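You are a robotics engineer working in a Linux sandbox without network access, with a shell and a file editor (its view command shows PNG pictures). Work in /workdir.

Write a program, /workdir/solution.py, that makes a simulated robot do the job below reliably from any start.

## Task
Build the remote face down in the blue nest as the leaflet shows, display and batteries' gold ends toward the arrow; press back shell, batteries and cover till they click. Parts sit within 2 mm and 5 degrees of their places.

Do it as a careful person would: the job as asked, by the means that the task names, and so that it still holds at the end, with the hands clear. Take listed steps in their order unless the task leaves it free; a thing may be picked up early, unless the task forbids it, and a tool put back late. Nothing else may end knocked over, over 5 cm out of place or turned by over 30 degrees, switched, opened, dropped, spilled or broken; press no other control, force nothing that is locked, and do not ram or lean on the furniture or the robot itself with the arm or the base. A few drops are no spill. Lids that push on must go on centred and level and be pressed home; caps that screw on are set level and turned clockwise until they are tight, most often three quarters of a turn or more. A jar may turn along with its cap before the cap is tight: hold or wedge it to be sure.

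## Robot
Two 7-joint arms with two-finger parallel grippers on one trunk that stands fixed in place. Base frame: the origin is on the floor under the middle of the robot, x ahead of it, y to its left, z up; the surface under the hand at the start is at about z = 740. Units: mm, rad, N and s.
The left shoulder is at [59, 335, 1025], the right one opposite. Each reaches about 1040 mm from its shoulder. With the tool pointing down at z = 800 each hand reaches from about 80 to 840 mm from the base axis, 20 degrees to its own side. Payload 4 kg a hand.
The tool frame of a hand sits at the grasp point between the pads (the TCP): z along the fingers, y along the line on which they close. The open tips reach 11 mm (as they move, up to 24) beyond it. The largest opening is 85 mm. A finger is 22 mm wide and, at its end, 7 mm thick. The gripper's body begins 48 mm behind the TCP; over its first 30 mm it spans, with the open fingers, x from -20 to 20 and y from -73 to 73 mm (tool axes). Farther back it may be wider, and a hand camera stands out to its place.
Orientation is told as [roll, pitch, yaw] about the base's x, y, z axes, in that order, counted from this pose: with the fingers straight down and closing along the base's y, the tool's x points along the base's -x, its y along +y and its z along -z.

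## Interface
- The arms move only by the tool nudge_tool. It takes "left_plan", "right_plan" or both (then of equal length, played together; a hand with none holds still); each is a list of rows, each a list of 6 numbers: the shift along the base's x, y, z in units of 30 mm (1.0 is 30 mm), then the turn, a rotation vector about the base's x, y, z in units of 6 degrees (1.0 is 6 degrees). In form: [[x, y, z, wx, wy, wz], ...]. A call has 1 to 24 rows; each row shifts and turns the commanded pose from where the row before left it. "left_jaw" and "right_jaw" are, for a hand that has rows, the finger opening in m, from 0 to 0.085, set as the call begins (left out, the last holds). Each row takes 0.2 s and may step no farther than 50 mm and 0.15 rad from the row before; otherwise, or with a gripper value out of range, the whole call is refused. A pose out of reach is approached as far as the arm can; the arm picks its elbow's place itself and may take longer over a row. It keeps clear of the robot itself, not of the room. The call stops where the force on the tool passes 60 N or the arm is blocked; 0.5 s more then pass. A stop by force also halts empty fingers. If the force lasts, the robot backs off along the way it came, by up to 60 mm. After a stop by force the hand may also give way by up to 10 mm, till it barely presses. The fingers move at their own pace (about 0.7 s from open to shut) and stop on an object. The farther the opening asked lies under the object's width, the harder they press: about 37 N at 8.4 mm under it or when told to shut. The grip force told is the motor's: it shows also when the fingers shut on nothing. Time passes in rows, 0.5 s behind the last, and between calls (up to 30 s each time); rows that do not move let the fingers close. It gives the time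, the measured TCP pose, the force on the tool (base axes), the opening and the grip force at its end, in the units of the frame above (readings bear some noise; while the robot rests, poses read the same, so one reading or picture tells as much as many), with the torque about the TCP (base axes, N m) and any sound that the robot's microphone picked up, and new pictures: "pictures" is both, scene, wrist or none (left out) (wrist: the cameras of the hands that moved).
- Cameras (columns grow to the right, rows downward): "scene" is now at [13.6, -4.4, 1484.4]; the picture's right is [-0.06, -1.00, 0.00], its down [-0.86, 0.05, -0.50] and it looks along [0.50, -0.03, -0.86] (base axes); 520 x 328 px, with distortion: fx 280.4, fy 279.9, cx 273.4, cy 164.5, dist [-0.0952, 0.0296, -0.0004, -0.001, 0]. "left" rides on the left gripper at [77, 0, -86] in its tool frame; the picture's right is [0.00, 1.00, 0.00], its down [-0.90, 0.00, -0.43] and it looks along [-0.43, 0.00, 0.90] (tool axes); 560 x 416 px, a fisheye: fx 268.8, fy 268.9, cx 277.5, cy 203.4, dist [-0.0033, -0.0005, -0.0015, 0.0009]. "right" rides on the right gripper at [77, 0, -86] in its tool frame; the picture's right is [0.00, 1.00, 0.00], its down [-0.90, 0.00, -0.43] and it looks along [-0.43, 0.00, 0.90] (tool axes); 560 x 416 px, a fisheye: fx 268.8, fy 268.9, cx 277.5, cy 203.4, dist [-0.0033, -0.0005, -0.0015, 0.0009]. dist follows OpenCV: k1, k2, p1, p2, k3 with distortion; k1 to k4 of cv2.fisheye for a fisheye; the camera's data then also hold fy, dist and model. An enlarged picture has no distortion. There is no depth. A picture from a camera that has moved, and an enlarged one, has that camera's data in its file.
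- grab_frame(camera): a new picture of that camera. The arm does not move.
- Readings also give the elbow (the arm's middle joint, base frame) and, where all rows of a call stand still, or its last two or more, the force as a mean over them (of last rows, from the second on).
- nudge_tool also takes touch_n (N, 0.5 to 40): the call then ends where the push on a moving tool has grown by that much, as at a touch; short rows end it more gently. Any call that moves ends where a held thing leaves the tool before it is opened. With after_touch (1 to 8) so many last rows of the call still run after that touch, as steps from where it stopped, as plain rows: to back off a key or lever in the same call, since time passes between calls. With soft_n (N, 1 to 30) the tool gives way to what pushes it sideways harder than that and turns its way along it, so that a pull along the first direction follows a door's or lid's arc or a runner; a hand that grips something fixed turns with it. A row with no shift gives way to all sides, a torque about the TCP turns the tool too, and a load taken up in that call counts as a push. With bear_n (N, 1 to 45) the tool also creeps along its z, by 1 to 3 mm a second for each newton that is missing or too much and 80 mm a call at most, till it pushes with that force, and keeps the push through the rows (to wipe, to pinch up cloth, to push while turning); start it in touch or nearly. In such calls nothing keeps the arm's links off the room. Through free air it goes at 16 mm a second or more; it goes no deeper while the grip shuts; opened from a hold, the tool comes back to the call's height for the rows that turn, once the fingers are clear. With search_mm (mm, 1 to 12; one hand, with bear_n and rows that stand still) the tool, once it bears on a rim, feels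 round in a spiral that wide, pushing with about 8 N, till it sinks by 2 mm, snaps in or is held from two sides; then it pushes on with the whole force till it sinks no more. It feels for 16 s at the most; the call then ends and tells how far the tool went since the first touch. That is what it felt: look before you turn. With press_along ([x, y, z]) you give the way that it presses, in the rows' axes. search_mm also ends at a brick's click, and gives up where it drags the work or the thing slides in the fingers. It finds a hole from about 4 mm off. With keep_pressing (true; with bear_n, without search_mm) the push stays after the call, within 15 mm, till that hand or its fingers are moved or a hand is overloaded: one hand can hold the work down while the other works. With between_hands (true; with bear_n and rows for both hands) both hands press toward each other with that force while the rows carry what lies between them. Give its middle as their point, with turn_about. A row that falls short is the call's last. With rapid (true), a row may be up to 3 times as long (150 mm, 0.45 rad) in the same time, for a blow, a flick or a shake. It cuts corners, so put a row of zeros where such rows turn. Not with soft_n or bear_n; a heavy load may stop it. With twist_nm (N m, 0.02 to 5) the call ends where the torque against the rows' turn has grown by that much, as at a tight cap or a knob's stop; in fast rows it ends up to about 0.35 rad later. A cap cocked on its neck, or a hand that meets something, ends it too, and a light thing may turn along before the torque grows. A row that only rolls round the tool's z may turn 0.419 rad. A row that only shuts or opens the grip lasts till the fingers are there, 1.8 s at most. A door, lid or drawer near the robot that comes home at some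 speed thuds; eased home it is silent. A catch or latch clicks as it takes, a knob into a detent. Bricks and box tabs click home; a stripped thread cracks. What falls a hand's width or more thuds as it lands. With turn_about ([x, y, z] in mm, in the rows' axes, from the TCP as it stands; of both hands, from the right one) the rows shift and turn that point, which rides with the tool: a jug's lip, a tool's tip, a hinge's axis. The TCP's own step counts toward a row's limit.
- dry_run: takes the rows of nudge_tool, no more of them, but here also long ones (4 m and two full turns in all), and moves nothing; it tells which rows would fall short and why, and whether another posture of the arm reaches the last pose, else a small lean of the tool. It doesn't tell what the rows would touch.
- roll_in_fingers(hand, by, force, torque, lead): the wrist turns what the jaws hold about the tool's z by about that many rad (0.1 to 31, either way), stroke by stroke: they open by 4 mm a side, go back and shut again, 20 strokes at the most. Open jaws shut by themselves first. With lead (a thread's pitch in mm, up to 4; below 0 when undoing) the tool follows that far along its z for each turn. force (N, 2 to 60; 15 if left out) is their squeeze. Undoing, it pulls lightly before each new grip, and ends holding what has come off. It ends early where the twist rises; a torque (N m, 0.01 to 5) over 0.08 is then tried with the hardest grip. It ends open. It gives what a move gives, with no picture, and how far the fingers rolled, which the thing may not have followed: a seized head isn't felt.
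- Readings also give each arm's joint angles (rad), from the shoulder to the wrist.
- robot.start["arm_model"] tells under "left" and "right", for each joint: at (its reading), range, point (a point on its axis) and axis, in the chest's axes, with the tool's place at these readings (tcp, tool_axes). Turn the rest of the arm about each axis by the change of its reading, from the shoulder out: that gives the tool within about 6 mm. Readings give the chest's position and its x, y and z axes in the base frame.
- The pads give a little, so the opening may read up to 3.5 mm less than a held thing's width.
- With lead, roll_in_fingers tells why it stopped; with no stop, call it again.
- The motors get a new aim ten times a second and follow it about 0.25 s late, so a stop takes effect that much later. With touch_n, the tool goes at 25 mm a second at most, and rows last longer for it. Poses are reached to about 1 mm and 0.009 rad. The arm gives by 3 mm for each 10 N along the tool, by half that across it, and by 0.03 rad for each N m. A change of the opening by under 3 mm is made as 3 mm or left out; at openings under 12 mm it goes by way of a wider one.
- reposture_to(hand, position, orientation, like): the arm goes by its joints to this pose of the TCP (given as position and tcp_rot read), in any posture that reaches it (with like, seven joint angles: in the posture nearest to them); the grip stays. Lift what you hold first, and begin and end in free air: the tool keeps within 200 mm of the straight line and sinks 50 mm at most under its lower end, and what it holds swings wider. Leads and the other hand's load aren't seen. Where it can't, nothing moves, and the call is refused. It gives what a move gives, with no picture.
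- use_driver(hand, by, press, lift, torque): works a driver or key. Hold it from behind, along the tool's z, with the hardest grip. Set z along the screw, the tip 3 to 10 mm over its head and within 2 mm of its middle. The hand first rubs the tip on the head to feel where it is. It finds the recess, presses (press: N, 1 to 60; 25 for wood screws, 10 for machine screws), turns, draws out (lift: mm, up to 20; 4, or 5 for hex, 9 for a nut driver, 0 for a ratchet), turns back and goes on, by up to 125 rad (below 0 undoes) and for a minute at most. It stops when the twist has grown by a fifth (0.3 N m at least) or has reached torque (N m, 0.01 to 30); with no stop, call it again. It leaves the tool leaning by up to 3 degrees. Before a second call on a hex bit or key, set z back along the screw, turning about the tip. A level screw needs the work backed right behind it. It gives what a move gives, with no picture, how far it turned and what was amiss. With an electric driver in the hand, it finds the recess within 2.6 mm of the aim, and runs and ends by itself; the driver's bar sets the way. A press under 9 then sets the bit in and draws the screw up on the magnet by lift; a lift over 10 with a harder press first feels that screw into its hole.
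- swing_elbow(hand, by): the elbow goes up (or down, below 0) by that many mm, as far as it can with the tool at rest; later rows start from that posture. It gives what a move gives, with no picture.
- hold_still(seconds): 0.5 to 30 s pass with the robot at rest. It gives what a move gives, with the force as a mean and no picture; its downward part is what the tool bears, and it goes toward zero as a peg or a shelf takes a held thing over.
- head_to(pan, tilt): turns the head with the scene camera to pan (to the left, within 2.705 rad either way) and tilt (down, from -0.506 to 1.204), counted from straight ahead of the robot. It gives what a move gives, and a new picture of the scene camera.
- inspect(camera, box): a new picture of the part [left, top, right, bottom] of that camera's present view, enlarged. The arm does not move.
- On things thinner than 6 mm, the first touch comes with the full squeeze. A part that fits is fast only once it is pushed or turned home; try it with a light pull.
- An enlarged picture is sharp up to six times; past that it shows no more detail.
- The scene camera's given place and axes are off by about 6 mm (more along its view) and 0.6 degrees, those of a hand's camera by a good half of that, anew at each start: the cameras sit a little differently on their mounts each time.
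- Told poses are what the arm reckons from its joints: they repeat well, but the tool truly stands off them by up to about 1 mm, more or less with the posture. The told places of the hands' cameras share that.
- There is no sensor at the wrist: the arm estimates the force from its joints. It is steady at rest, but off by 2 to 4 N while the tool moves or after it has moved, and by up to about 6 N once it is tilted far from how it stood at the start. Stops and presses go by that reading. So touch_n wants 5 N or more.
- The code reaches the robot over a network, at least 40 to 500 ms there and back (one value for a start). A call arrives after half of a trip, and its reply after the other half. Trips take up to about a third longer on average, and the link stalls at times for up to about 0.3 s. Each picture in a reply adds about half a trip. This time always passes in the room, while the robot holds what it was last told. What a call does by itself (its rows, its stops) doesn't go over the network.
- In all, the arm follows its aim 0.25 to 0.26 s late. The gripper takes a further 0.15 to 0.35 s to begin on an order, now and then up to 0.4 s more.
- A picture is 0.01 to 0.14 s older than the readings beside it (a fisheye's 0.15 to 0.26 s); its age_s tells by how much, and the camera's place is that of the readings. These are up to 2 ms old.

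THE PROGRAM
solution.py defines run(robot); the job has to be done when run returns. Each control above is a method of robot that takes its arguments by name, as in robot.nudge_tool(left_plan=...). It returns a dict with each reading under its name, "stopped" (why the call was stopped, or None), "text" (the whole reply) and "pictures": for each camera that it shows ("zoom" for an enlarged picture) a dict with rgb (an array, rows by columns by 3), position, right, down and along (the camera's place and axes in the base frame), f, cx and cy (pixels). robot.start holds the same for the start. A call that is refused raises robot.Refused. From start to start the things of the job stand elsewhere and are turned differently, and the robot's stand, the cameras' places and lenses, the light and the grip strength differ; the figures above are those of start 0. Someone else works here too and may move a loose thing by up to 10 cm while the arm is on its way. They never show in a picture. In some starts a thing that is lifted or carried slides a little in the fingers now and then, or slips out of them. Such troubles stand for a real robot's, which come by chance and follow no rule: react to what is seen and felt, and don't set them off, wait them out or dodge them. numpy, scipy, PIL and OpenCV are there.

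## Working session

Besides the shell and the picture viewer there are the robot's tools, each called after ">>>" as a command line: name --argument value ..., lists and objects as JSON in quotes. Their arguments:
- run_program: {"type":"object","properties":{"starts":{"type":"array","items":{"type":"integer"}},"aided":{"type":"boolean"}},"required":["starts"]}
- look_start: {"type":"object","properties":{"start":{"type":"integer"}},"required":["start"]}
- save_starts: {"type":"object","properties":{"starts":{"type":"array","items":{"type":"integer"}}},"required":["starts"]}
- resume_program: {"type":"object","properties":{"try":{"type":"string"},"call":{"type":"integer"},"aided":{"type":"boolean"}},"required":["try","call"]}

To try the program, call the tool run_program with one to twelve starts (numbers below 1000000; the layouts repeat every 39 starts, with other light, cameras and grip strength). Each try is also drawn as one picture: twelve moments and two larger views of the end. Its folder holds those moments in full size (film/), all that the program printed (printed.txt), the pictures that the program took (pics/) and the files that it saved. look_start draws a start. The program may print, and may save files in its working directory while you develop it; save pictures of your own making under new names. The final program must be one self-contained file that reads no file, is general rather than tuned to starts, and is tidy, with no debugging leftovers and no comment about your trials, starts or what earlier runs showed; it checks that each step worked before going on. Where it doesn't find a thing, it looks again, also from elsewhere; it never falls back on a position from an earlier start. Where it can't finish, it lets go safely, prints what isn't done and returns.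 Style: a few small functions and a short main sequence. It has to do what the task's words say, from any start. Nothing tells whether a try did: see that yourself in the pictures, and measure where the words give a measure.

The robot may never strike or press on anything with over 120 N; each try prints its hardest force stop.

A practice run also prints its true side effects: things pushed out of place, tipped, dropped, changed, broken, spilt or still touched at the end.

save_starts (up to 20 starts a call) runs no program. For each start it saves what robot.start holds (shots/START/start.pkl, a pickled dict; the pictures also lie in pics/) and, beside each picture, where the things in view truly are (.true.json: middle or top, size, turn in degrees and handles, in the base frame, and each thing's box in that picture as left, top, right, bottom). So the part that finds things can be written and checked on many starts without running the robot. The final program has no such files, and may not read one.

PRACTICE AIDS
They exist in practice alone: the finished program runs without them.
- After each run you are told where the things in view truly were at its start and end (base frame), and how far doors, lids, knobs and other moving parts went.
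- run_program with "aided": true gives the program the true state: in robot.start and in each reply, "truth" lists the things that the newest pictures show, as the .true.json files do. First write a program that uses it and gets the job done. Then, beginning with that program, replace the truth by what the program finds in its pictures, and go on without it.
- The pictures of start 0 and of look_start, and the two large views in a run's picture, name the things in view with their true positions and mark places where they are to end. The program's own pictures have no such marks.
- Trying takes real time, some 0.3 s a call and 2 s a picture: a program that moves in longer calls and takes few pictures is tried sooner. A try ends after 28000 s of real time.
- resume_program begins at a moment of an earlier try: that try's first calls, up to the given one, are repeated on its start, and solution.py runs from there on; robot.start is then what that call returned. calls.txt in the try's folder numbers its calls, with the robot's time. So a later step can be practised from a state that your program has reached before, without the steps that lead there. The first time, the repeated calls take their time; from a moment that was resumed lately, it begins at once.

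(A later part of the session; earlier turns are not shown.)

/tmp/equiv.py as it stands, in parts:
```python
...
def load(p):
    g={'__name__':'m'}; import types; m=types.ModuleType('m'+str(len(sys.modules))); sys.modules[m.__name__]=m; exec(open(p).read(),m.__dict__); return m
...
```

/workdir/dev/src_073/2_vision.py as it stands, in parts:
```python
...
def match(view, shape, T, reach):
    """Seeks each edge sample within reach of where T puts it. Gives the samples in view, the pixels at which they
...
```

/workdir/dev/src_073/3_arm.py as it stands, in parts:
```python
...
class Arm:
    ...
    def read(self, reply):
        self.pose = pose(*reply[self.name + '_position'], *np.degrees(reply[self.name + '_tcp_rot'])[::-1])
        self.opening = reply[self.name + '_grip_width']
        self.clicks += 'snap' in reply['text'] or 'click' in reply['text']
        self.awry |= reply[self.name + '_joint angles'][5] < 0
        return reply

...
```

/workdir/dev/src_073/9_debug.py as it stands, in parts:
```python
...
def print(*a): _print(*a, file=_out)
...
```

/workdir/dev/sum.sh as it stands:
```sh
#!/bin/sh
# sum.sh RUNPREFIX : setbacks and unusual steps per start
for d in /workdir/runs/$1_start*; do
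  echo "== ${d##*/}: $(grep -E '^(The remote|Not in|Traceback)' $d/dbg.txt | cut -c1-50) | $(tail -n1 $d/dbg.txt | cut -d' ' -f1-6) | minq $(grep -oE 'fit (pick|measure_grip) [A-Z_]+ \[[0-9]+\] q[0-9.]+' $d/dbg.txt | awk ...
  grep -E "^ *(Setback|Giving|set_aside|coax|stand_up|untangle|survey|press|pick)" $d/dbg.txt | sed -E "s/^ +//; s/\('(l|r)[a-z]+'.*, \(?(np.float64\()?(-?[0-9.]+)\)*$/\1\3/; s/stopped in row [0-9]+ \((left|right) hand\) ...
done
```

```bash
cd /workdir; dev/sum.sh 075 2500; awk '/^locate infrared/{f=1} f' runs/075_start241/dbg.txt | cut -c1-220 | head -150
```

```text
== 075_start239: The remote is built. | cpu 45 MB 437 pictures 118 | minq q0.56 measure_grip BATTERY
set_aside(keypad) keypad:r-0.1 front:l0.1 display:l1.9 keypad:r0.0 infrared:r0.2 circuit:l0.7 <left !the held thing left the tool> circuit:r0.0 back:r0.1 press(back) first:r0.1 press(first) second:r0.2 press(second) battery:r-0.2 press(battery) 

== 075_start240: The remote is built. | cpu 49 MB 429 pictures 118 | minq q0.41 measure_grip BOARD
front:l-0.1 <left !the held thing left the tool> set_aside(front) front:l13.4 front:l1.3 display:l1.8 keypad:l0.2 keypad:l5.2 infrared:r0.3 circuit:l-0.1 back:l0.2 press(back) first:r0.2 press(first) second:r0.3 press(second) battery:r-0.1 press(battery) 

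== 075_start241: Not in place: infrared window, circuit board, back | cpu 57 MB 433 pictures 123 | minq q0.83 pick FRONT
untangle(front) set_aside(front) front:l-0.2 set_aside(battery) battery:l-0.1 set_aside(front) front:l-0.0 front:l0.6 set_aside(display) display:l-0.1 display:l0.3 keypad:l3.2 infrared:r13.1 <right !the held thing left the tool> stand_up(infrared) set_aside(infrared) infrared:l1194.5 <the grip on the infrared window missed> stand_up(infrared) set_aside(infrared) infrared:r495.3 <the grip on the infrared window missed> stand_up(infrared) set_aside(infrared) infrared:l1178.7 <the grip on the infrared window missed> stand_up(infrared) set_aside(infrared) infrared:l1291.4 <the grip on the infrared window missed> stand_up(infrared) set_aside(infrared) infrared:l1146.2 <the grip on the infrared window missed> stand_up(infrared) set_aside(infrared) infrared:l1257.4 <the grip on the infrared window missed> stand_up(infrared) set_aside(infrared) infrared:l1252.3 <the grip on the infrared window missed> stand_up(infrared) set_aside(infrared) infrared:l1252.2 <the grip on the infrared window missed> stand_up(infrared) set_aside(infrared) infrared:l1123.8 <the grip on the infrared window missed> stand_up(infrared) set_aside(infrared) infrared:l1231.1 <the grip on the infrared window missed> stand_up(infrared) set_aside(infrared) infrared:l1095.5 <the grip on the infrared window missed> stand_up(infrared) set_aside(infrared) infrared:l1196.1 <the grip on the infrared window missed> stand_up(infrared) set_aside(infrared) infrared:l1190.8 <the grip on the infrared window missed> Giving up: the infrared window would not go in 

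== 075_start242: The remote is built. | cpu 57 MB 429 pictures 141 | minq q0.50 measure_grip WINDOW
front:l-0.2 untangle(circuit) set_aside(circuit) circuit:l-0.0 set_aside(back) back:r0.1 set_aside(circuit) circuit:r0.1 <right !the held thing left the tool> set_aside(circuit) circuit:r0.1 display:l0.4 keypad:l-0.2 infrared:r0.2 circuit:l0.2 back:r0.0 press(back) first:r0.3 press(first) second:r0.2 press(second) battery:r0.2 press(battery) 

== 075_start243: The remote is built. | cpu 46 MB 431 pictures 111 | minq q0.64 measure_grip BACK
front:l-0.1 display:l7.8 <the grip on the display missed> set_aside(display) display:l0.1 display:l0.4 keypad:l-0.4 infrared:r0.2 circuit:l-0.0 back:r0.0 press(back) first:r0.2 press(first) second:r0.3 press(second) battery:r0.7 press(battery) 

== 075_start244: The remote is built. | cpu 53 MB 429 pictures 112 | minq q0.36 measure_grip WINDOW
front:l0.3 display:l0.1 keypad:l-0.0 infrared:r1.4 circuit:l-0.2 back:l1.3 press(back) first:r0.5 press(first) second:r0.3 press(second) battery:r1.2 <right !the held thing left the tool> battery:r0.0 press(battery) 

== 075_start245: The remote is built. | cpu 58 MB 431 pictures 136 | minq q0.65 measure_grip COVER
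set_aside(battery) battery:r0.2 front:l0.7 untangle(circuit) set_aside(circuit) circuit:l0.1 set_aside(circuit) circuit:l0.0 display:l10.1 keypad:l1.1 infrared:r0.3 circuit:l0.0 back:r0.1 press(back) first:r0.2 press(first) second:r0.3 press(second) battery:r-0.1 press(battery) 

locate infrared window 
      fit check WINDOW [77, 78] q0.91 [  65.7 -299.9   -9.4   30.8   -0.6    0.7] d [-0.8  0.7 -0.6  0.9  0.1 -0.5]
      => infrared window WINDOW [  66.  -299.8   -8.    30.8   -0.6    0.7] 
pick infrared window ('right', array([  1.4,   0. ,  33.3, 180. ,  12. ,   0. ]), 18, np.float64(13.1))
      fit pick WINDOW [79] q1.00 [  65.9 -299.4   -8.    30.8   -0.6    0.7] d [ 0.2  0.4  0.   0.  -0.  -0. ]
      mv r t1407 [  67.4 -299.3   25.9 -149.4   12.8   -0.8] miss [ 0.4 -0.2  1.2] F [0.9, 0.8, 4.0] w 24.1 0.5   
      mv r t1409 [  67.1 -297.9   26.4 -149.2   12.7   -0.8] miss  F [1.1, -0.5, 5.8] w 18.0 17.1   
insert  
      mv r t1412 [ -30.1 -298.9   72.1 -149.4   12.8   -0.7] miss [-104.7 -299.1    9.7] F [1.1, -0.2, 2.4] w 13.9 0.1 stopped in row 4 (right hand): the held thing left the tool; the commanded pose is now the  
Setback: the right arm did not get through: stopped in row 4 (right hand): the held thing left the tool; the commanded pose is now the measured one
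locate infrared window 
      fit check WINDOW [80, 81] q0.20 [ -31.2 -296.2   -4.    32.1   -0.1   -0. ] d [ 1.9  2.6  2.   1.4 -0.1 -0. ]
      fit check FALLEN_WINDOW [84, 85] q0.94 [  34.8 -288.5   -7.3   97.3    0.4   -0.6] d [ 0.6 -0.6  0.9 -1.3  0.4  0.2]
      => infrared window FALLEN_WINDOW [  35.  -288.5   -8.    97.3    0.4   -0.6] 
stand_up infrared window 
  set_aside infrared window 
    pick infrared window ('left', array([ 7. , -0.1, 32.8,  0. , 32. ,  0. ]), 18, np.float64(1194.5))
      fit pick FALLEN_WINDOW [86] q0.97 [  34.4 -288.5   -8.    97.4    0.4   -0.6] d [ 0.1  0.6  0.   0.1  0.  -0. ]
      mv l t1449 [  33.1 -281.7   23.4   97.3   32.5   -0.5] miss [-0.1 -0.3 -0.7] F [-1.7, 0.4, 0.7] w 23.5 0.1   
      mv l t1451 [  33.1 -281.8   23.6   97.3   32.5   -0.5] miss  F [-1.1, 1.1, 0.2] w 13.6 0.0   
      mv l t1453 [  33.1 -281.9   24.7   97.3   32.5   -0.5] miss  F [-1.9, -0.6, 0.1] w 23.5 0.1   
Setback: the grip on the infrared window missed
locate infrared window 
      fit check FALLEN_WINDOW [87, 88] q0.92 [  34.8 -289.2   -8.3   96.7    0.    -0.5] d [-0.7  0.3 -0.3 -0.6 -0.3  0.1]
      => infrared window FALLEN_WINDOW [  34.7 -289.2   -8.    96.7    0.    -0.5] 
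stand_up infrared window 
  set_aside infrared window 
    pick infrared window ('right', array([-0. ,  0.6, 30.6, 90. , 22. , -0. ]), 11, np.float64(495.3))
      fit pick FALLEN_WINDOW [89] q0.95 [  34.7 -288.4   -8.    96.6    0.    -0.5] d [ 0.8 -0.  -0.  -0.1  0.  -0. ]
      mv r t1478 [  34.  -288.4   22.8 -173.6   22.6    0.1] miss [0.2 0.1 0.9] F [1.5, -0.2, 0.6] w 17.1 0.0 stopped in row 8 (right hand): the force on the tool changed by as much as was asked; the   
      mv r t1481 [  33.9 -288.3   22.9 -173.6   22.6    0.1] miss  F [0.7, 0.9, 1.5] w 3.5 0.0   
      mv r t1482 [  33.9 -288.3   22.9 -173.6   22.6    0.1] miss  F [0.8, 0.7, 1.1] w 16.5 0.0   
Setback: the grip on the infrared window missed
locate infrared window 
      fit check FALLEN_WINDOW [90, 91] q0.81 [  34.7 -288.4   -7.8   96.3   -0.    -0.9] d [ 0.8 -0.1  0.2 -0.4 -0.1 -0.4]
      => infrared window FALLEN_WINDOW [  34.7 -288.4   -8.    96.3   -0.    -0.9] 
stand_up infrared window 
  set_aside infrared window 
    pick infrared window ('left', array([ 7.1, -0.1, 32.8, -0. , 32. , -0. ]), 18, np.float64(1178.7))
      fit pick FALLEN_WINDOW [92] q0.97 [  34.7 -288.6   -8.    96.3   -0.    -0.9] d [-0.2  0.   0.   0.1  0.   0. ]
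      mv l t1506 [  33.2 -281.6   23.8   95.6   31.8   -1. ] miss [-0.4  0.1 -0.3] F [-2.5, -0.9, -0.2] w 23.5 0.1   
      mv l t1508 [  33.2 -281.6   23.8   95.6   31.8   -1. ] miss  F [-2.1, -1.0, -0.1] w 13.6 0.0   
      mv l t1510 [  33.2 -281.6   23.8   95.6   31.8   -1. ] miss  F [-2.3, -0.8, -0.2] w 23.5 0.0   
Setback: the grip on the infrared window missed
locate infrared window 
      fit check FALLEN_WINDOW [93, 94] q0.94 [  34.9 -289.    -8.1   97.1   -0.4   -1. ] d [-0.6 -0.1 -0.1  0.8 -0.4 -0.1]
      => infrared window FALLEN_WINDOW [  34.9 -289.    -8.    97.1   -0.4   -1. ] 
stand_up infrared window 
  set_aside infrared window 
    pick infrared window ('left', array([ 7.1, -0.1, 33.1,  0. , 32. ,  0. ]), 18, np.float64(1291.4))
      fit pick FALLEN_WINDOW [95] q0.98 [  34.8 -288.6   -8.    97.3   -0.4   -1. ] d [ 0.3 -0.   0.   0.2  0.  -0. ]
      mv l t1540 [  33.5 -281.7   24.1   96.7   31.7   -1. ] miss [-0.1  0.2 -0.4] F [-2.2, 0.2, -0.6] w 23.5 0.0   
      mv l t1542 [  33.5 -281.7   24.1   96.7   31.7   -1. ] miss  F [-2.3, 0.3, -0.7] w 13.6 0.0   
      mv l t1544 [  33.5 -281.7   24.1   96.7   31.7   -1. ] miss  F [-2.1, 0.4, -0.8] w 23.5 0.1   
Setback: the grip on the infrared window missed
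locate infrared window 
      fit check FALLEN_WINDOW [96, 97] q0.77 [  34.4 -288.5   -8.1   96.3   -0.5   -1.5] d [ 0.5  0.4 -0.1 -0.8 -0.  -0.5]
      => infrared window FALLEN_WINDOW [  34.5 -288.5   -8.    96.3   -0.5   -1.5] 
stand_up infrared window 
  set_aside infrared window 
    pick infrared window ('left', array([ 7.1, -0.2, 32.7,  0. , 32. ,  0. ]), 18, np.float64(1146.2))
      fit pick FALLEN_WINDOW [98] q0.97 [  34.9 -288.3   -8.    96.5   -0.5   -1.5] d [ 0.2 -0.4  0.   0.2  0.   0. ]
      mv l t1578 [  33.3 -281.6   24.    95.9   31.6   -1.6] miss [-0.2 -0.  -0. ] F [-3.4, 1.0, 1.4] w 23.5 0.1   
      mv l t1580 [  33.2 -281.5   23.7   95.9   31.6   -1.6] miss  F [-3.4, 0.9, 1.3] w 13.6 0.1   
      mv l t1582 [  33.1 -281.5   23.7   95.9   31.6   -1.6] miss  F [-3.3, 1.0, 1.5] w 23.5 0.0   
Setback: the grip on the infrared window missed
locate infrared window 
      fit check FALLEN_WINDOW [99, 100] q0.93 [  35.1 -289.    -8.    95.4   -0.8   -1.5] d [-0.6 -0.6 -0.  -0.9 -0.4 -0. ]
      => infrared window FALLEN_WINDOW [  35.1 -289.    -8.    95.4   -0.8   -1.5] 
stand_up infrared window 
  set_aside infrared window 
    pick infrared window ('left', array([ 7.2, -0.2, 33. , -0. , 32. ,  0. ]), 18, np.float64(1257.4))
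      fit pick FALLEN_WINDOW [101] q0.96 [  34.7 -288.3   -8.    95.7   -0.8   -1.5] d [ 0.7  0.3  0.   0.3  0.  -0. ]
      mv l t1612 [  33.5 -281.2   25.    94.7   31.3   -1.8] miss [0.  0.5 0.6] F [-1.4, 0.0, 1.7] w 23.5 0.0   
      mv l t1614 [  33.4 -281.1   25.    94.7   31.2   -1.8] miss  F [-1.2, 0.2, 1.6] w 13.6 0.1   
      mv l t1616 [  33.5 -281.1   25.    94.7   31.2   -1.8] miss  F [-1.1, 0.1, 1.6] w 23.5 0.2   
Setback: the grip on the infrared window missed
locate infrared window 
      fit check FALLEN_WINDOW [102, 103] q0.82 [  34.7 -288.5   -7.4   96.2   -0.8   -1.6] d [ 0.5  0.3  0.6  0.8  0.  -0.1]
      => infrared window FALLEN_WINDOW [  34.6 -288.6   -8.    96.2   -0.8   -1.6] 
stand_up infrared window 
  set_aside infrared window 
    pick infrared window ('left', array([ 7.2, -0.2, 33. , -0. , 32. ,  0. ]), 18, np.float64(1252.3))
      fit pick FALLEN_WINDOW [104] q0.98 [  35.3 -288.1   -8.    96.3   -0.8   -1.6] d [ 0.4 -0.8  0.   0.1  0.   0. ]
      mv l t1650 [  34.1 -281.4   24.3   95.2   31.    -1.8] miss [ 0.2  0.1 -0.1] F [-1.8, 0.6, 0.4] w 23.5 0.0   
      mv l t1652 [  34.1 -281.4   24.3   95.4   31.    -1.8] miss  F [-1.6, 0.6, 0.5] w 13.6 0.1   
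      mv l t1654 [  34.1 -281.4   24.3   95.4   31.    -1.8] miss  F [-1.7, 0.7, 0.4] w 23.5 0.0   
Setback: the grip on the infrared window missed
locate infrared window 
      fit check FALLEN_WINDOW [105, 106] q0.92 [  35.1 -288.6   -7.8   96.7   -1.1   -1.5] d [-0.1 -0.5  0.2  0.6 -0.3  0.1]
      => infrared window FALLEN_WINDOW [  35.1 -288.6   -8.    96.7   -1.1   -1.5] 
stand_up infrared window 
  set_aside infrared window 
    pick infrared window ('left', array([ 7.2, -0.2, 33. ,  0. , 32. ,  0. ]), 18, np.float64(1252.2))
      fit pick FALLEN_WINDOW [107] q0.97 [  34.8 -288.5   -8.    96.8   -1.1   -1.5] d [ 0.2  0.2  0.   0.   0.  -0. ]
      mv l t1684 [  33.5 -282.2   24.2   95.8   30.8   -1.7] miss [ 0.  -0.2 -0.2] F [-2.1, 1.1, 1.4] w 23.5 0.1   
      mv l t1686 [  33.5 -282.1   24.    95.8   30.8   -1.7] miss  F [-2.2, 1.5, 1.0] w 13.6 0.0   
      mv l t1688 [  33.5 -282.1   24.1   95.8   30.8   -1.7] miss  F [-2.4, 1.1, 1.1] w 24.4 0.1   
Setback: the grip on the infrared window missed
locate infrared window 
      fit check FALLEN_WINDOW [108, 109] q0.83 [  34.7 -288.4   -7.4   96.3   -1.    -1.8] d [ 0.3  0.3  0.6 -0.5  0.  -0.3]
      => infrared window FALLEN_WINDOW [  34.6 -288.4   -8.    96.3   -1.    -1.8] 
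stand_up infrared window 
  set_aside infrared window 
    pick infrared window ('left', array([ 7.2, -0.2, 32.6,  0. , 32. ,  0. ]), 18, np.float64(1123.8))
      fit pick FALLEN_WINDOW [110] q0.97 [  34.9 -288.3   -8.    96.3   -1.    -1.8] d [ 0.1 -0.3  0.   0.1  0.   0. ]
      mv l t1722 [  33.4 -282.4   24.3   95.1   31.1   -2. ] miss [-0.  -0.5  0.3] F [-2.4, 0.1, 0.6] w 24.4 0.0   
      mv l t1724 [  33.4 -282.4   24.2   95.1   31.1   -2. ] miss  F [-2.3, 0.0, 0.7] w 14.5 0.1   
      mv l t1726 [  33.4 -282.4   24.2   95.1   31.1   -2. ] miss  F [-2.6, 0.2, 0.8] w 24.4 0.1   
Setback: the grip on the infrared window missed
locate infrared window 
      fit check FALLEN_WINDOW [111, 112] q0.86 [  35.1 -288.9   -8.3   96.3   -1.2   -1.8] d [-0.5 -0.4 -0.3  0.  -0.2 -0. ]
      => infrared window FALLEN_WINDOW [  35.1 -288.8   -8.    96.3   -1.2   -1.8] 
stand_up infrared window 
  set_aside infrared window 
    pick infrared window ('left', array([ 7.2, -0.2, 32.9, -0. , 32. , -0. ]), 18, np.float64(1231.1))
      fit pick FALLEN_WINDOW [113] q0.96 [  35.  -288.4   -8.    96.6   -1.2   -1.8] d [ 0.4 -0.   0.   0.3  0.   0. ]
      mv l t1756 [  33.2 -282.    23.5   95.5   30.4   -2. ] miss [-0.3  0.  -0.9] F [-0.3, 0.4, -0.7] w 24.4 0.0   
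      mv l t1758 [  33.  -282.4   24.7   95.5   30.4   -2. ] miss  F [-0.7, 0.4, 1.3] w 14.5 0.1   
      mv l t1759 [  32.9 -282.4   24.7   95.5   30.4   -2. ] miss  F [-0.6, 0.4, 1.1] w 24.4 0.2   
Setback: the grip on the infrared window missed
locate infrared window 
      fit check FALLEN_WINDOW [114, 115] q0.84 [  34.7 -288.3   -7.6   96.    -1.2   -2.4] d [ 0.5  0.3  0.4 -0.3  0.  -0.5]
      => infrared window FALLEN_WINDOW [  34.6 -288.4   -8.    96.    -1.2   -2.4] 
stand_up infrared window 
  set_aside infrared window 
    pick infrared window ('left', array([ 7.2, -0.3, 32.5,  0. , 32. , -0. ]), 18, np.float64(1095.5))
      fit pick FALLEN_WINDOW [116] q0.96 [  35.  -288.3   -8.    96.2   -1.2   -2.4] d [ 0.1 -0.4  0.   0.2  0.   0. ]
      mv l t1795 [  32.8 -281.8   23.8   94.7   30.9   -2.8] miss [-0.5  0.1 -0.2] F [-1.8, -0.8, -0.7] w 24.4 0.0   
      mv l t1797 [  32.8 -281.8   23.8   94.7   30.9   -2.8] miss  F [-1.6, -1.0, -0.5] w 14.5 0.0   
      mv l t1798 [  32.8 -281.8   23.8   94.7   30.9   -2.8] miss  F [-1.6, -1.0, -0.8] w 24.4 0.0   
Setback: the grip on the infrared window missed
locate infrared window 
      fit check FALLEN_WINDOW [117, 118] q0.84 [  34.9 -288.8   -8.3   96.2   -1.3   -2.5] d [-0.4 -0.2 -0.3  0.2 -0.1 -0.1]
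      => infrared window FALLEN_WINDOW [  34.9 -288.7   -8.    96.2   -1.3   -2.5] 
stand_up infrared window 
  set_aside infrared window 
    pick infrared window ('left', array([ 7.2, -0.3, 32.8,  0. , 32. , -0. ]), 18, np.float64(1196.1))
      fit pick FALLEN_WINDOW [119] q0.96 [  35.1 -288.4   -8.    96.3   -1.3   -2.5] d [ 0.3 -0.2  0.   0.1  0.   0. ]
      mv l t1828 [  33.  -282.    23.8   94.7   30.4   -2.8] miss [-0.3  0.1 -0.5] F [-2.1, -0.1, 0.0] w 24.4 0.0   
      mv l t1830 [  33.  -281.9   23.6   94.8   30.9   -2.7] miss  F [-2.0, 0.7, 1.4] w 14.5 0.0   
      mv l t1832 [  33.  -281.9   23.6   94.8   30.9   -2.7] miss  F [-2.0, 0.9, 1.4] w 24.4 0.0   
Setback: the grip on the infrared window missed
locate infrared window 
      fit check FALLEN_WINDOW [120, 121] q0.84 [  34.5 -288.6   -7.7   96.    -1.2   -2.6] d [ 0.1  0.3  0.3 -0.2  0.1 -0.1]
      => infrared window FALLEN_WINDOW [  34.5 -288.6   -8.    96.    -1.2   -2.6] 
stand_up infrared window 
  set_aside infrared window 
    pick infrared window ('left', array([ 7.2, -0.3, 32.8,  0. , 32. ,  0. ]), 18, np.float64(1190.8))
      fit pick FALLEN_WINDOW [122] q0.97 [  34.6 -288.2   -8.    96.1   -1.2   -2.6] d [ 0.4 -0.2  0.   0.1  0.   0. ]
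```

```bash
cd /workdir && python show.py 075_start241 3 430 77 78 79 84 85 86; cat src/1_shapes.py | sed -n 160,266p
```

```text
    return [box for x0, x1, y0, y1, top in boxes for box in ((x0, x1, y0, y1, top), (x0, x1, -y1, -y0, top))]


def across(width, xs, yaws=(0, 180)):
    return [(x, 0.0, yaw, width) for x, yaw in product(xs, yaws)]


def endwise(length, ys):
    return [(0, y, yaw, length) for y, yaw in product(ys, (90, -90))]


@dataclass(eq=False)
class Shape:
    """size: half length, half width, height. colours: points on it by the colour that they have.
    grips: x, y, yaw and width. hold: from the best to the highest level of the fingertips in a grip.
    boxes: its bulk, each from x to x, from y to y and up to a top.
    sway and bob: how far from level, and from the height at which it is thought to be, it is likely to lie.
    hollow: how far other things may reach into it from below. least: the score from which a sighting counts.
    twin: it looks and fits the same after half a turn. rolls: it is a cylinder about x, with its origin on the axis."""
    size: tuple
    edges: list
    colours: dict = field(default_factory=dict)
    grips: list = ()
    hold: tuple = (0, 0)
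    boxes: list = ()
    sway: float = 10.0
    bob: float = 5.0
    hollow: float = 0.0
    least: float = 0.42
    twin: bool = False
    rolls: bool = False

    def __post_init__(self):
        length, width, height = self.size
        self.edges = np.array(self.edges, float)
        self.boxes = np.array(self.boxes if len(self.boxes) else [(-length, length, -width, width, height)], float)
        self.underside = np.array(spots(*(np.linspace(-half, half, 3 + int(half / 2)) for half in (length, width)),
                                        -height if self.rolls else 0))


NEST = Shape(
    (94.6, 44.7, 4), nest_edges(),
    {'blue': spots(range(-80, 81, 20), (-30, 0, 30), -2), 'gold': [(90, 0, -2), (17, -37, -2), (24, -37, -2)]},
    boxes=both_sides((-94.6, 94.6, 0, 44.7, -2), (-73, 73, 21.6, 25.2, 0), (78, 85.6, 10.7, 19.2, 4),
                     (-85.6, -78, 10.7, 19.2, 4), (49, 66.8, 26.8, 34.4, 4), (-66.8, -49, 26.8, 34.4, 4)))
FRONT = Shape(
    (76.55, 25.3, 4.6), front_edges(),
    {'white': spots((-70, -62, -54, 22, 70), (-17, 0, 17), 2) + spots((35, 55), (-20, 20), 2)},
    across(50.6, (0, -12, 12, -24, 24, -36, 36, -55, 55)), (0.3, 1.1),
    both_sides((-76.5, 76.5, 0, 25.3, 2), (-76.5, 76.5, 23.6, 25.3, 4.6), (-76.5, -74.8, 0, 25.3, 4.6),
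               (69, 76.5, 0, 25.3, 4.6), (44, 54, 21.7, 23.6, 8.4), (-61, -51, 21.7, 23.6, 8.4),
               (-66, -60.5, 10, 16, 8.4)))
RIM = Shape(FRONT.size, rect(-76.55, 76.55, -25.3, 25.3, 0, 4.6, LIGHT, 6, 2))
DISPLAY = Shape(
    (22, 19, 4.5), display_edges(ANY, ANY), {'orange': spots([-18.5], range(-12, 13, 4), 4.5)},
    across(38, (-14, -10, 0, 10)) + endwise(44, [0]), (0.3, 1.3))
UPTURNED_DISPLAY = Shape(
    DISPLAY.size, rect(-22, 22, -19, 19, 0, 3.5, ANY, 2) + rect(-18, 18, -14.5, 14.5, 3.5, 4.5, LIGHT, 1, 2),
    {'pale': spots((-12, 0, 12), (-8, 0, 8), 4.5), 'dark': spots((-20, 20), (-10, 0, 10), 3.5)},
    across(38, [0]) + endwise(44, [0]), (0.2, 1), least=0.55, twin=True)
KEYPAD = Shape(
    (33.5, 21.25, 6), keypad_edges(), {'grey': spots((-21.5, -10.7, 1.5, 16), (-16, -6, 6, 16), 6)},
    across(42.5, (0, -10, 10, -20, 20)) + endwise(67, (0, -10, 10)), (0.7, 2.3))
WINDOW = Shape(
    (2, 9, 11), window_edges(2, 11, 0), {'red': spots([0], range(-6, 7, 3), 11)},
    across(18, [0]), (5.5, 7.5), sway=1.5, twin=True)
FALLEN_WINDOW = Shape(
    (5.5, 9, 4), window_edges(5.5, 4, 0.8), {'red': spots((-3, 3), (-6, 0, 6), 3)},
    [(2.5, 0, 0, 18), (-2.5, 0, 180, 18)] + endwise(11, [0]), (0.2, 0.8), sway=1.5, twin=True)
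BOARD = Shape(
    (69.5, 21.45, 1.2), board_edges(), {'green': spots((-42, -28, -14, 16, 44, 58), (-16, 8, 16), 1.2)},
    across(8, [4.56], range(0, 360, 20)), (4.5, 7.5),
    [(-69.5, 69, -21.45, 21.45, 1.2), (0.5, 8.6, -4, 4, 12.1), (23.5, 35.7, -6, 6, 2.7)])
BACK = Shape(
    (76.5, 25.3, 16.8), back_edges(),
    {'white': spots((-3, 6, 55, 68), (-16, 0, 16), 16.8) + spots((-72, -55, -40, -18), [0], 10.6)},
    across(50.6, (6, -6, 18, -18, 30, -30)), (3, 6.5),
    [(-76.5, 76.5, -25.3, 25.3, 10.6), (-12.8, 76.5, -25.3, 25.3, 16.8)], hollow=4)
BATTERY = Shape(
    (22.25, 5.25, 5.25), battery_edges(), {'gold': spots((15, 19), [0], 2), 'green': spots((-16, -4, 8), [0], 2)},
    across(10.5, (0, -12, 12, -18.5, 18.5)), (-3, -1.2), sway=2, rolls=True)
COVER = Shape(
    (31.3, 25.05, 6.2), rect(-31.3, 31.3, -25.05, 25.05, 0, 5.6, LIGHT, 6, 2),
    {'white': spots((-25, -8, 8, 25), (-19, 0, 19), 6.2),
     'other': spots((-38, 38), (-15, 0, 15), 3) + spots((-20, 0, 20), (-32, 32), 3)},
    across(50.1, (0, -10, 10, -18, 18)) + endwise(62.6, (0, -12, 12)), (0.5, 2.3), hollow=4, least=0.7, twin=True)

# How a part may lie after a fall, and by how much it is then swung to be put right.
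FALLEN = {WINDOW: FALLEN_WINDOW, DISPLAY: UPTURNED_DISPLAY}
SWING = {FALLEN_WINDOW: 83, UPTURNED_DISPLAY: 105}

# In their seats these parts look different, as their outlines run close to their neighbours'.
IN_PLACE = {
    DISPLAY: replace(DISPLAY, edges=display_edges(DARK, LIGHT), bob=2, sway=3),
    WINDOW: replace(WINDOW, edges=rect(-1.9, 1.9, -8.9, 8.9, 11, 11, ANY, 1, 0.8), bob=0.3),
    BOARD: replace(BOARD, edges=component_edges(1)),
    COVER: replace(COVER, edges=rect(-31.3, 31.3, -25.05, 25.05, 5.6, 5.6, LIGHT, 6, 2),
                   colours={}, bob=1, sway=1, least=0.42)}

# What is fixed round the nest, in its frame: table, trays, screw tabs, battery cradles, rests, bin and walls.
FIXTURES = np.array(
    [*NEST.boxes, (-900, 900, -900, 900, -12)]
    + both_sides((-94.6, 94.6, 100.7, 331, -8), (-11, 11, 45, 67, -7), (-11, 11, 79, 101, -7), (-11, 11, 329, 353, -7))
    + [(-54, -42, y + side - 1.2, y + side + 1.2, 4.7) for y in (-215.7, -290.7) for side in (-6.9, 6.9)]
    + [(-65.5, 65.5, 111, 159, 0), (-80, -20, 197, 233, 0), (33, 67, 202, 228, 0), (-55, 55, 281, 307, 0),
       (24.5, 75.5, -240, -190, 0), (44, 56, -298.5, -285.5, 0), (155, 400, 380, 560, 125)]
    + both_sides((-900, 900, 612, 900, 900)))
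```

View /tmp/m.png

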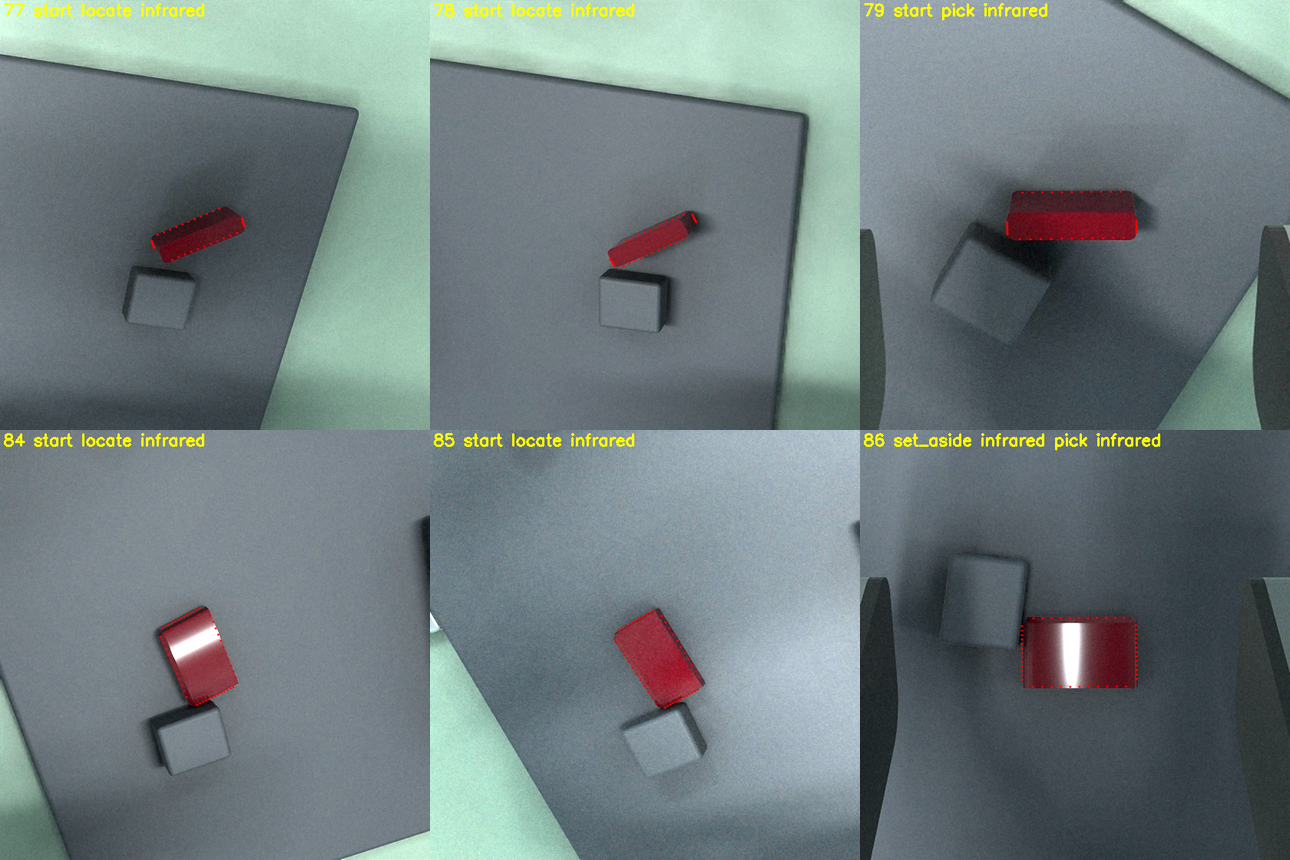

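```bash
cd /workdir && grep -n -A8 "^def window_edges" src/1_shapes.py; python - <<'E'
import pickle,cv2,numpy as np
L=pickle.load(open('runs/075_start241/log.pkl','rb'))
out=[]
for i,(cx,cy) in zip((77,78,79,86),((.46,.55),(.52,.55),(.49,.5),(.5,.52))):
    im=cv2.imdecode(L[i]['rgb'],1); h,w=im.shape[:2]; r=int(w*.2)
    c=im[int(cy*h)-r:int(cy*h)+r,int(cx*w)-r:int(cx*w)+r]
    out.append(cv2.resize(c[...,::-1],(450,450),interpolation=cv2.INTER_CUBIC))
    print(im.shape)
cv2.imwrite('/tmp/m.png',np.clip(np.vstack([np.hstack(out[:2]),np.hstack(out[2:])])*1.5,0,255).astype('uint8'))
E
```

```text
140:def window_edges(half, height, bevel):
141-    """Its edges are rounded, so its outline runs a little inside its corners."""
142-    found, face, end = [], half - 0.27, half - 1
143-    for side in (1, -1):
144-        found += line((face * side, -8 * side), (face * side, 8 * side), 0.27, height - 0.27, RED, 1.5)
145-        found += line((end * side, 9 * side), (-end * side, 9 * side), bevel, height - bevel, RED, half / 8)
146-    return found
147-
148-
(560, 560, 3)
(560, 560, 3)
(560, 560, 3)
(560, 560, 3)
```

View /tmp/m.png

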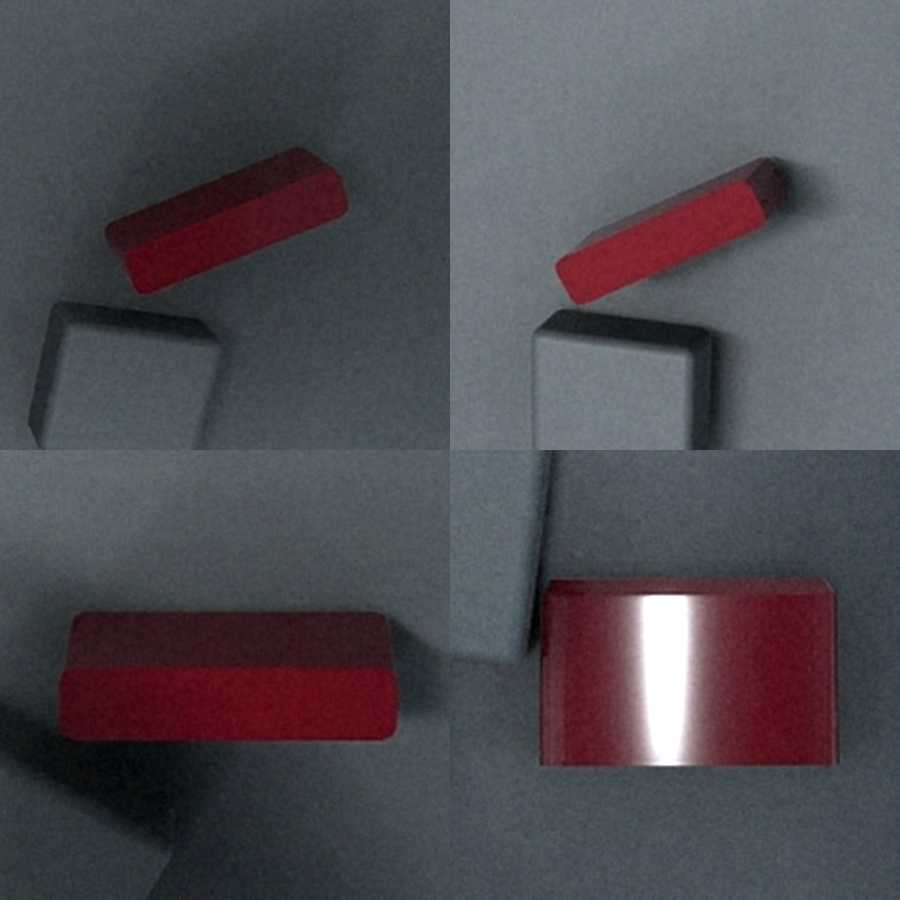

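```bash
cd /workdir && python - <<'E'
import glob,re,collections
picks=collections.Counter(); slips=collections.Counter(); ws=[]
for d in sorted(glob.glob('runs/0[3-9]*_start*')):
    n=int(d.split('/')[1][:3])
    if n<38 or n in (42,43,44,45,46,47,48,49,50,51,53,54,55,56,61,62,63,66,67,69,70,71,72,73): continue
    try: t=open(d+'/dbg.txt').read().split('\n')
    except: continue
    last=None
    for i,l in enumerate(t):
        m=re.match(r'\s*pick (\w+ ?\w*) \((.*)',l)
        if m: last=m[1]; info=m[2]; picks[last]+=1
        if l.startswith('Setback') and 'left the tool' in l:
            slips[last]+=1
            if last.startswith('infra'): ws.append((d,info,t[i-1][:170]))
        if l.startswith('Setback') and 'missed' in l: picks[last]-=1
for k in picks: print(k,picks[k],slips[k])
for w in ws: print(*w,sep='\n   ')
E
grep -l "stand_up infrared" runs/0[4-7]*/dbg.txt
```

```text
front shell 243 16
display 179 9
keypad 116 0
infrared window 115 4
circuit board 157 7
back shell 87 0
first battery 80 0
second battery 80 1
battery cover 114 5
runs/060_start164
   'right', array([-1.4, -0. , 31. ,  0. , 12. ,  0. ]), 18, np.float64(0.2))
         mv r t498 [ 73.6   0.3  58.5 180.   12.1  -0.1] miss [-0.4 -0.1 -0.4] F [-0.7, -1.6, -0.9] w 10.4 0.0 stopped in row 12 (right hand): the held thing left the tool; 
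runs/060_start164
   'right', array([ -2.5,   0. ,  24.6, 180. ,   0. ,   0. ]), 18, np.float64(0.1))
         mv r t785 [-200.1  -62.4   33.1  -90.    -0.1    0.2] miss [-0.   0.1 -0.3] F [0.1, -1.7, -1.7] w 13.6 0.1 stopped in row 6 (right hand): the held thing left the to
runs/065_start221
   'left', array([-0. ,  0. , 29.9,  0. ,  0. , -0. ]), 18, np.float64(0.4))
         mv l t376 [-53.6 -86.3  71.9   0.2   0.5  -0. ] miss [109.6  73.9  32.3] F [-2.3, 0.8, 0.7] w 11.6 0.0 stopped in row 6 (left hand): the held thing left the tool; t
runs/075_start241
   'right', array([  1.4,   0. ,  33.3, 180. ,  12. ,   0. ]), 18, np.float64(13.1))
         mv r t1412 [ -30.1 -298.9   72.1 -149.4   12.8   -0.7] miss [-104.7 -299.1    9.7] F [1.1, -0.2, 2.4] w 13.9 0.1 stopped in row 4 (right hand): the held thing left 
runs/060_start164/dbg.txt
runs/065_start220/dbg.txt
runs/065_start221/dbg.txt
runs/066_start221/dbg.txt
runs/067_start221/dbg.txt
runs/075_start241/dbg.txt
```

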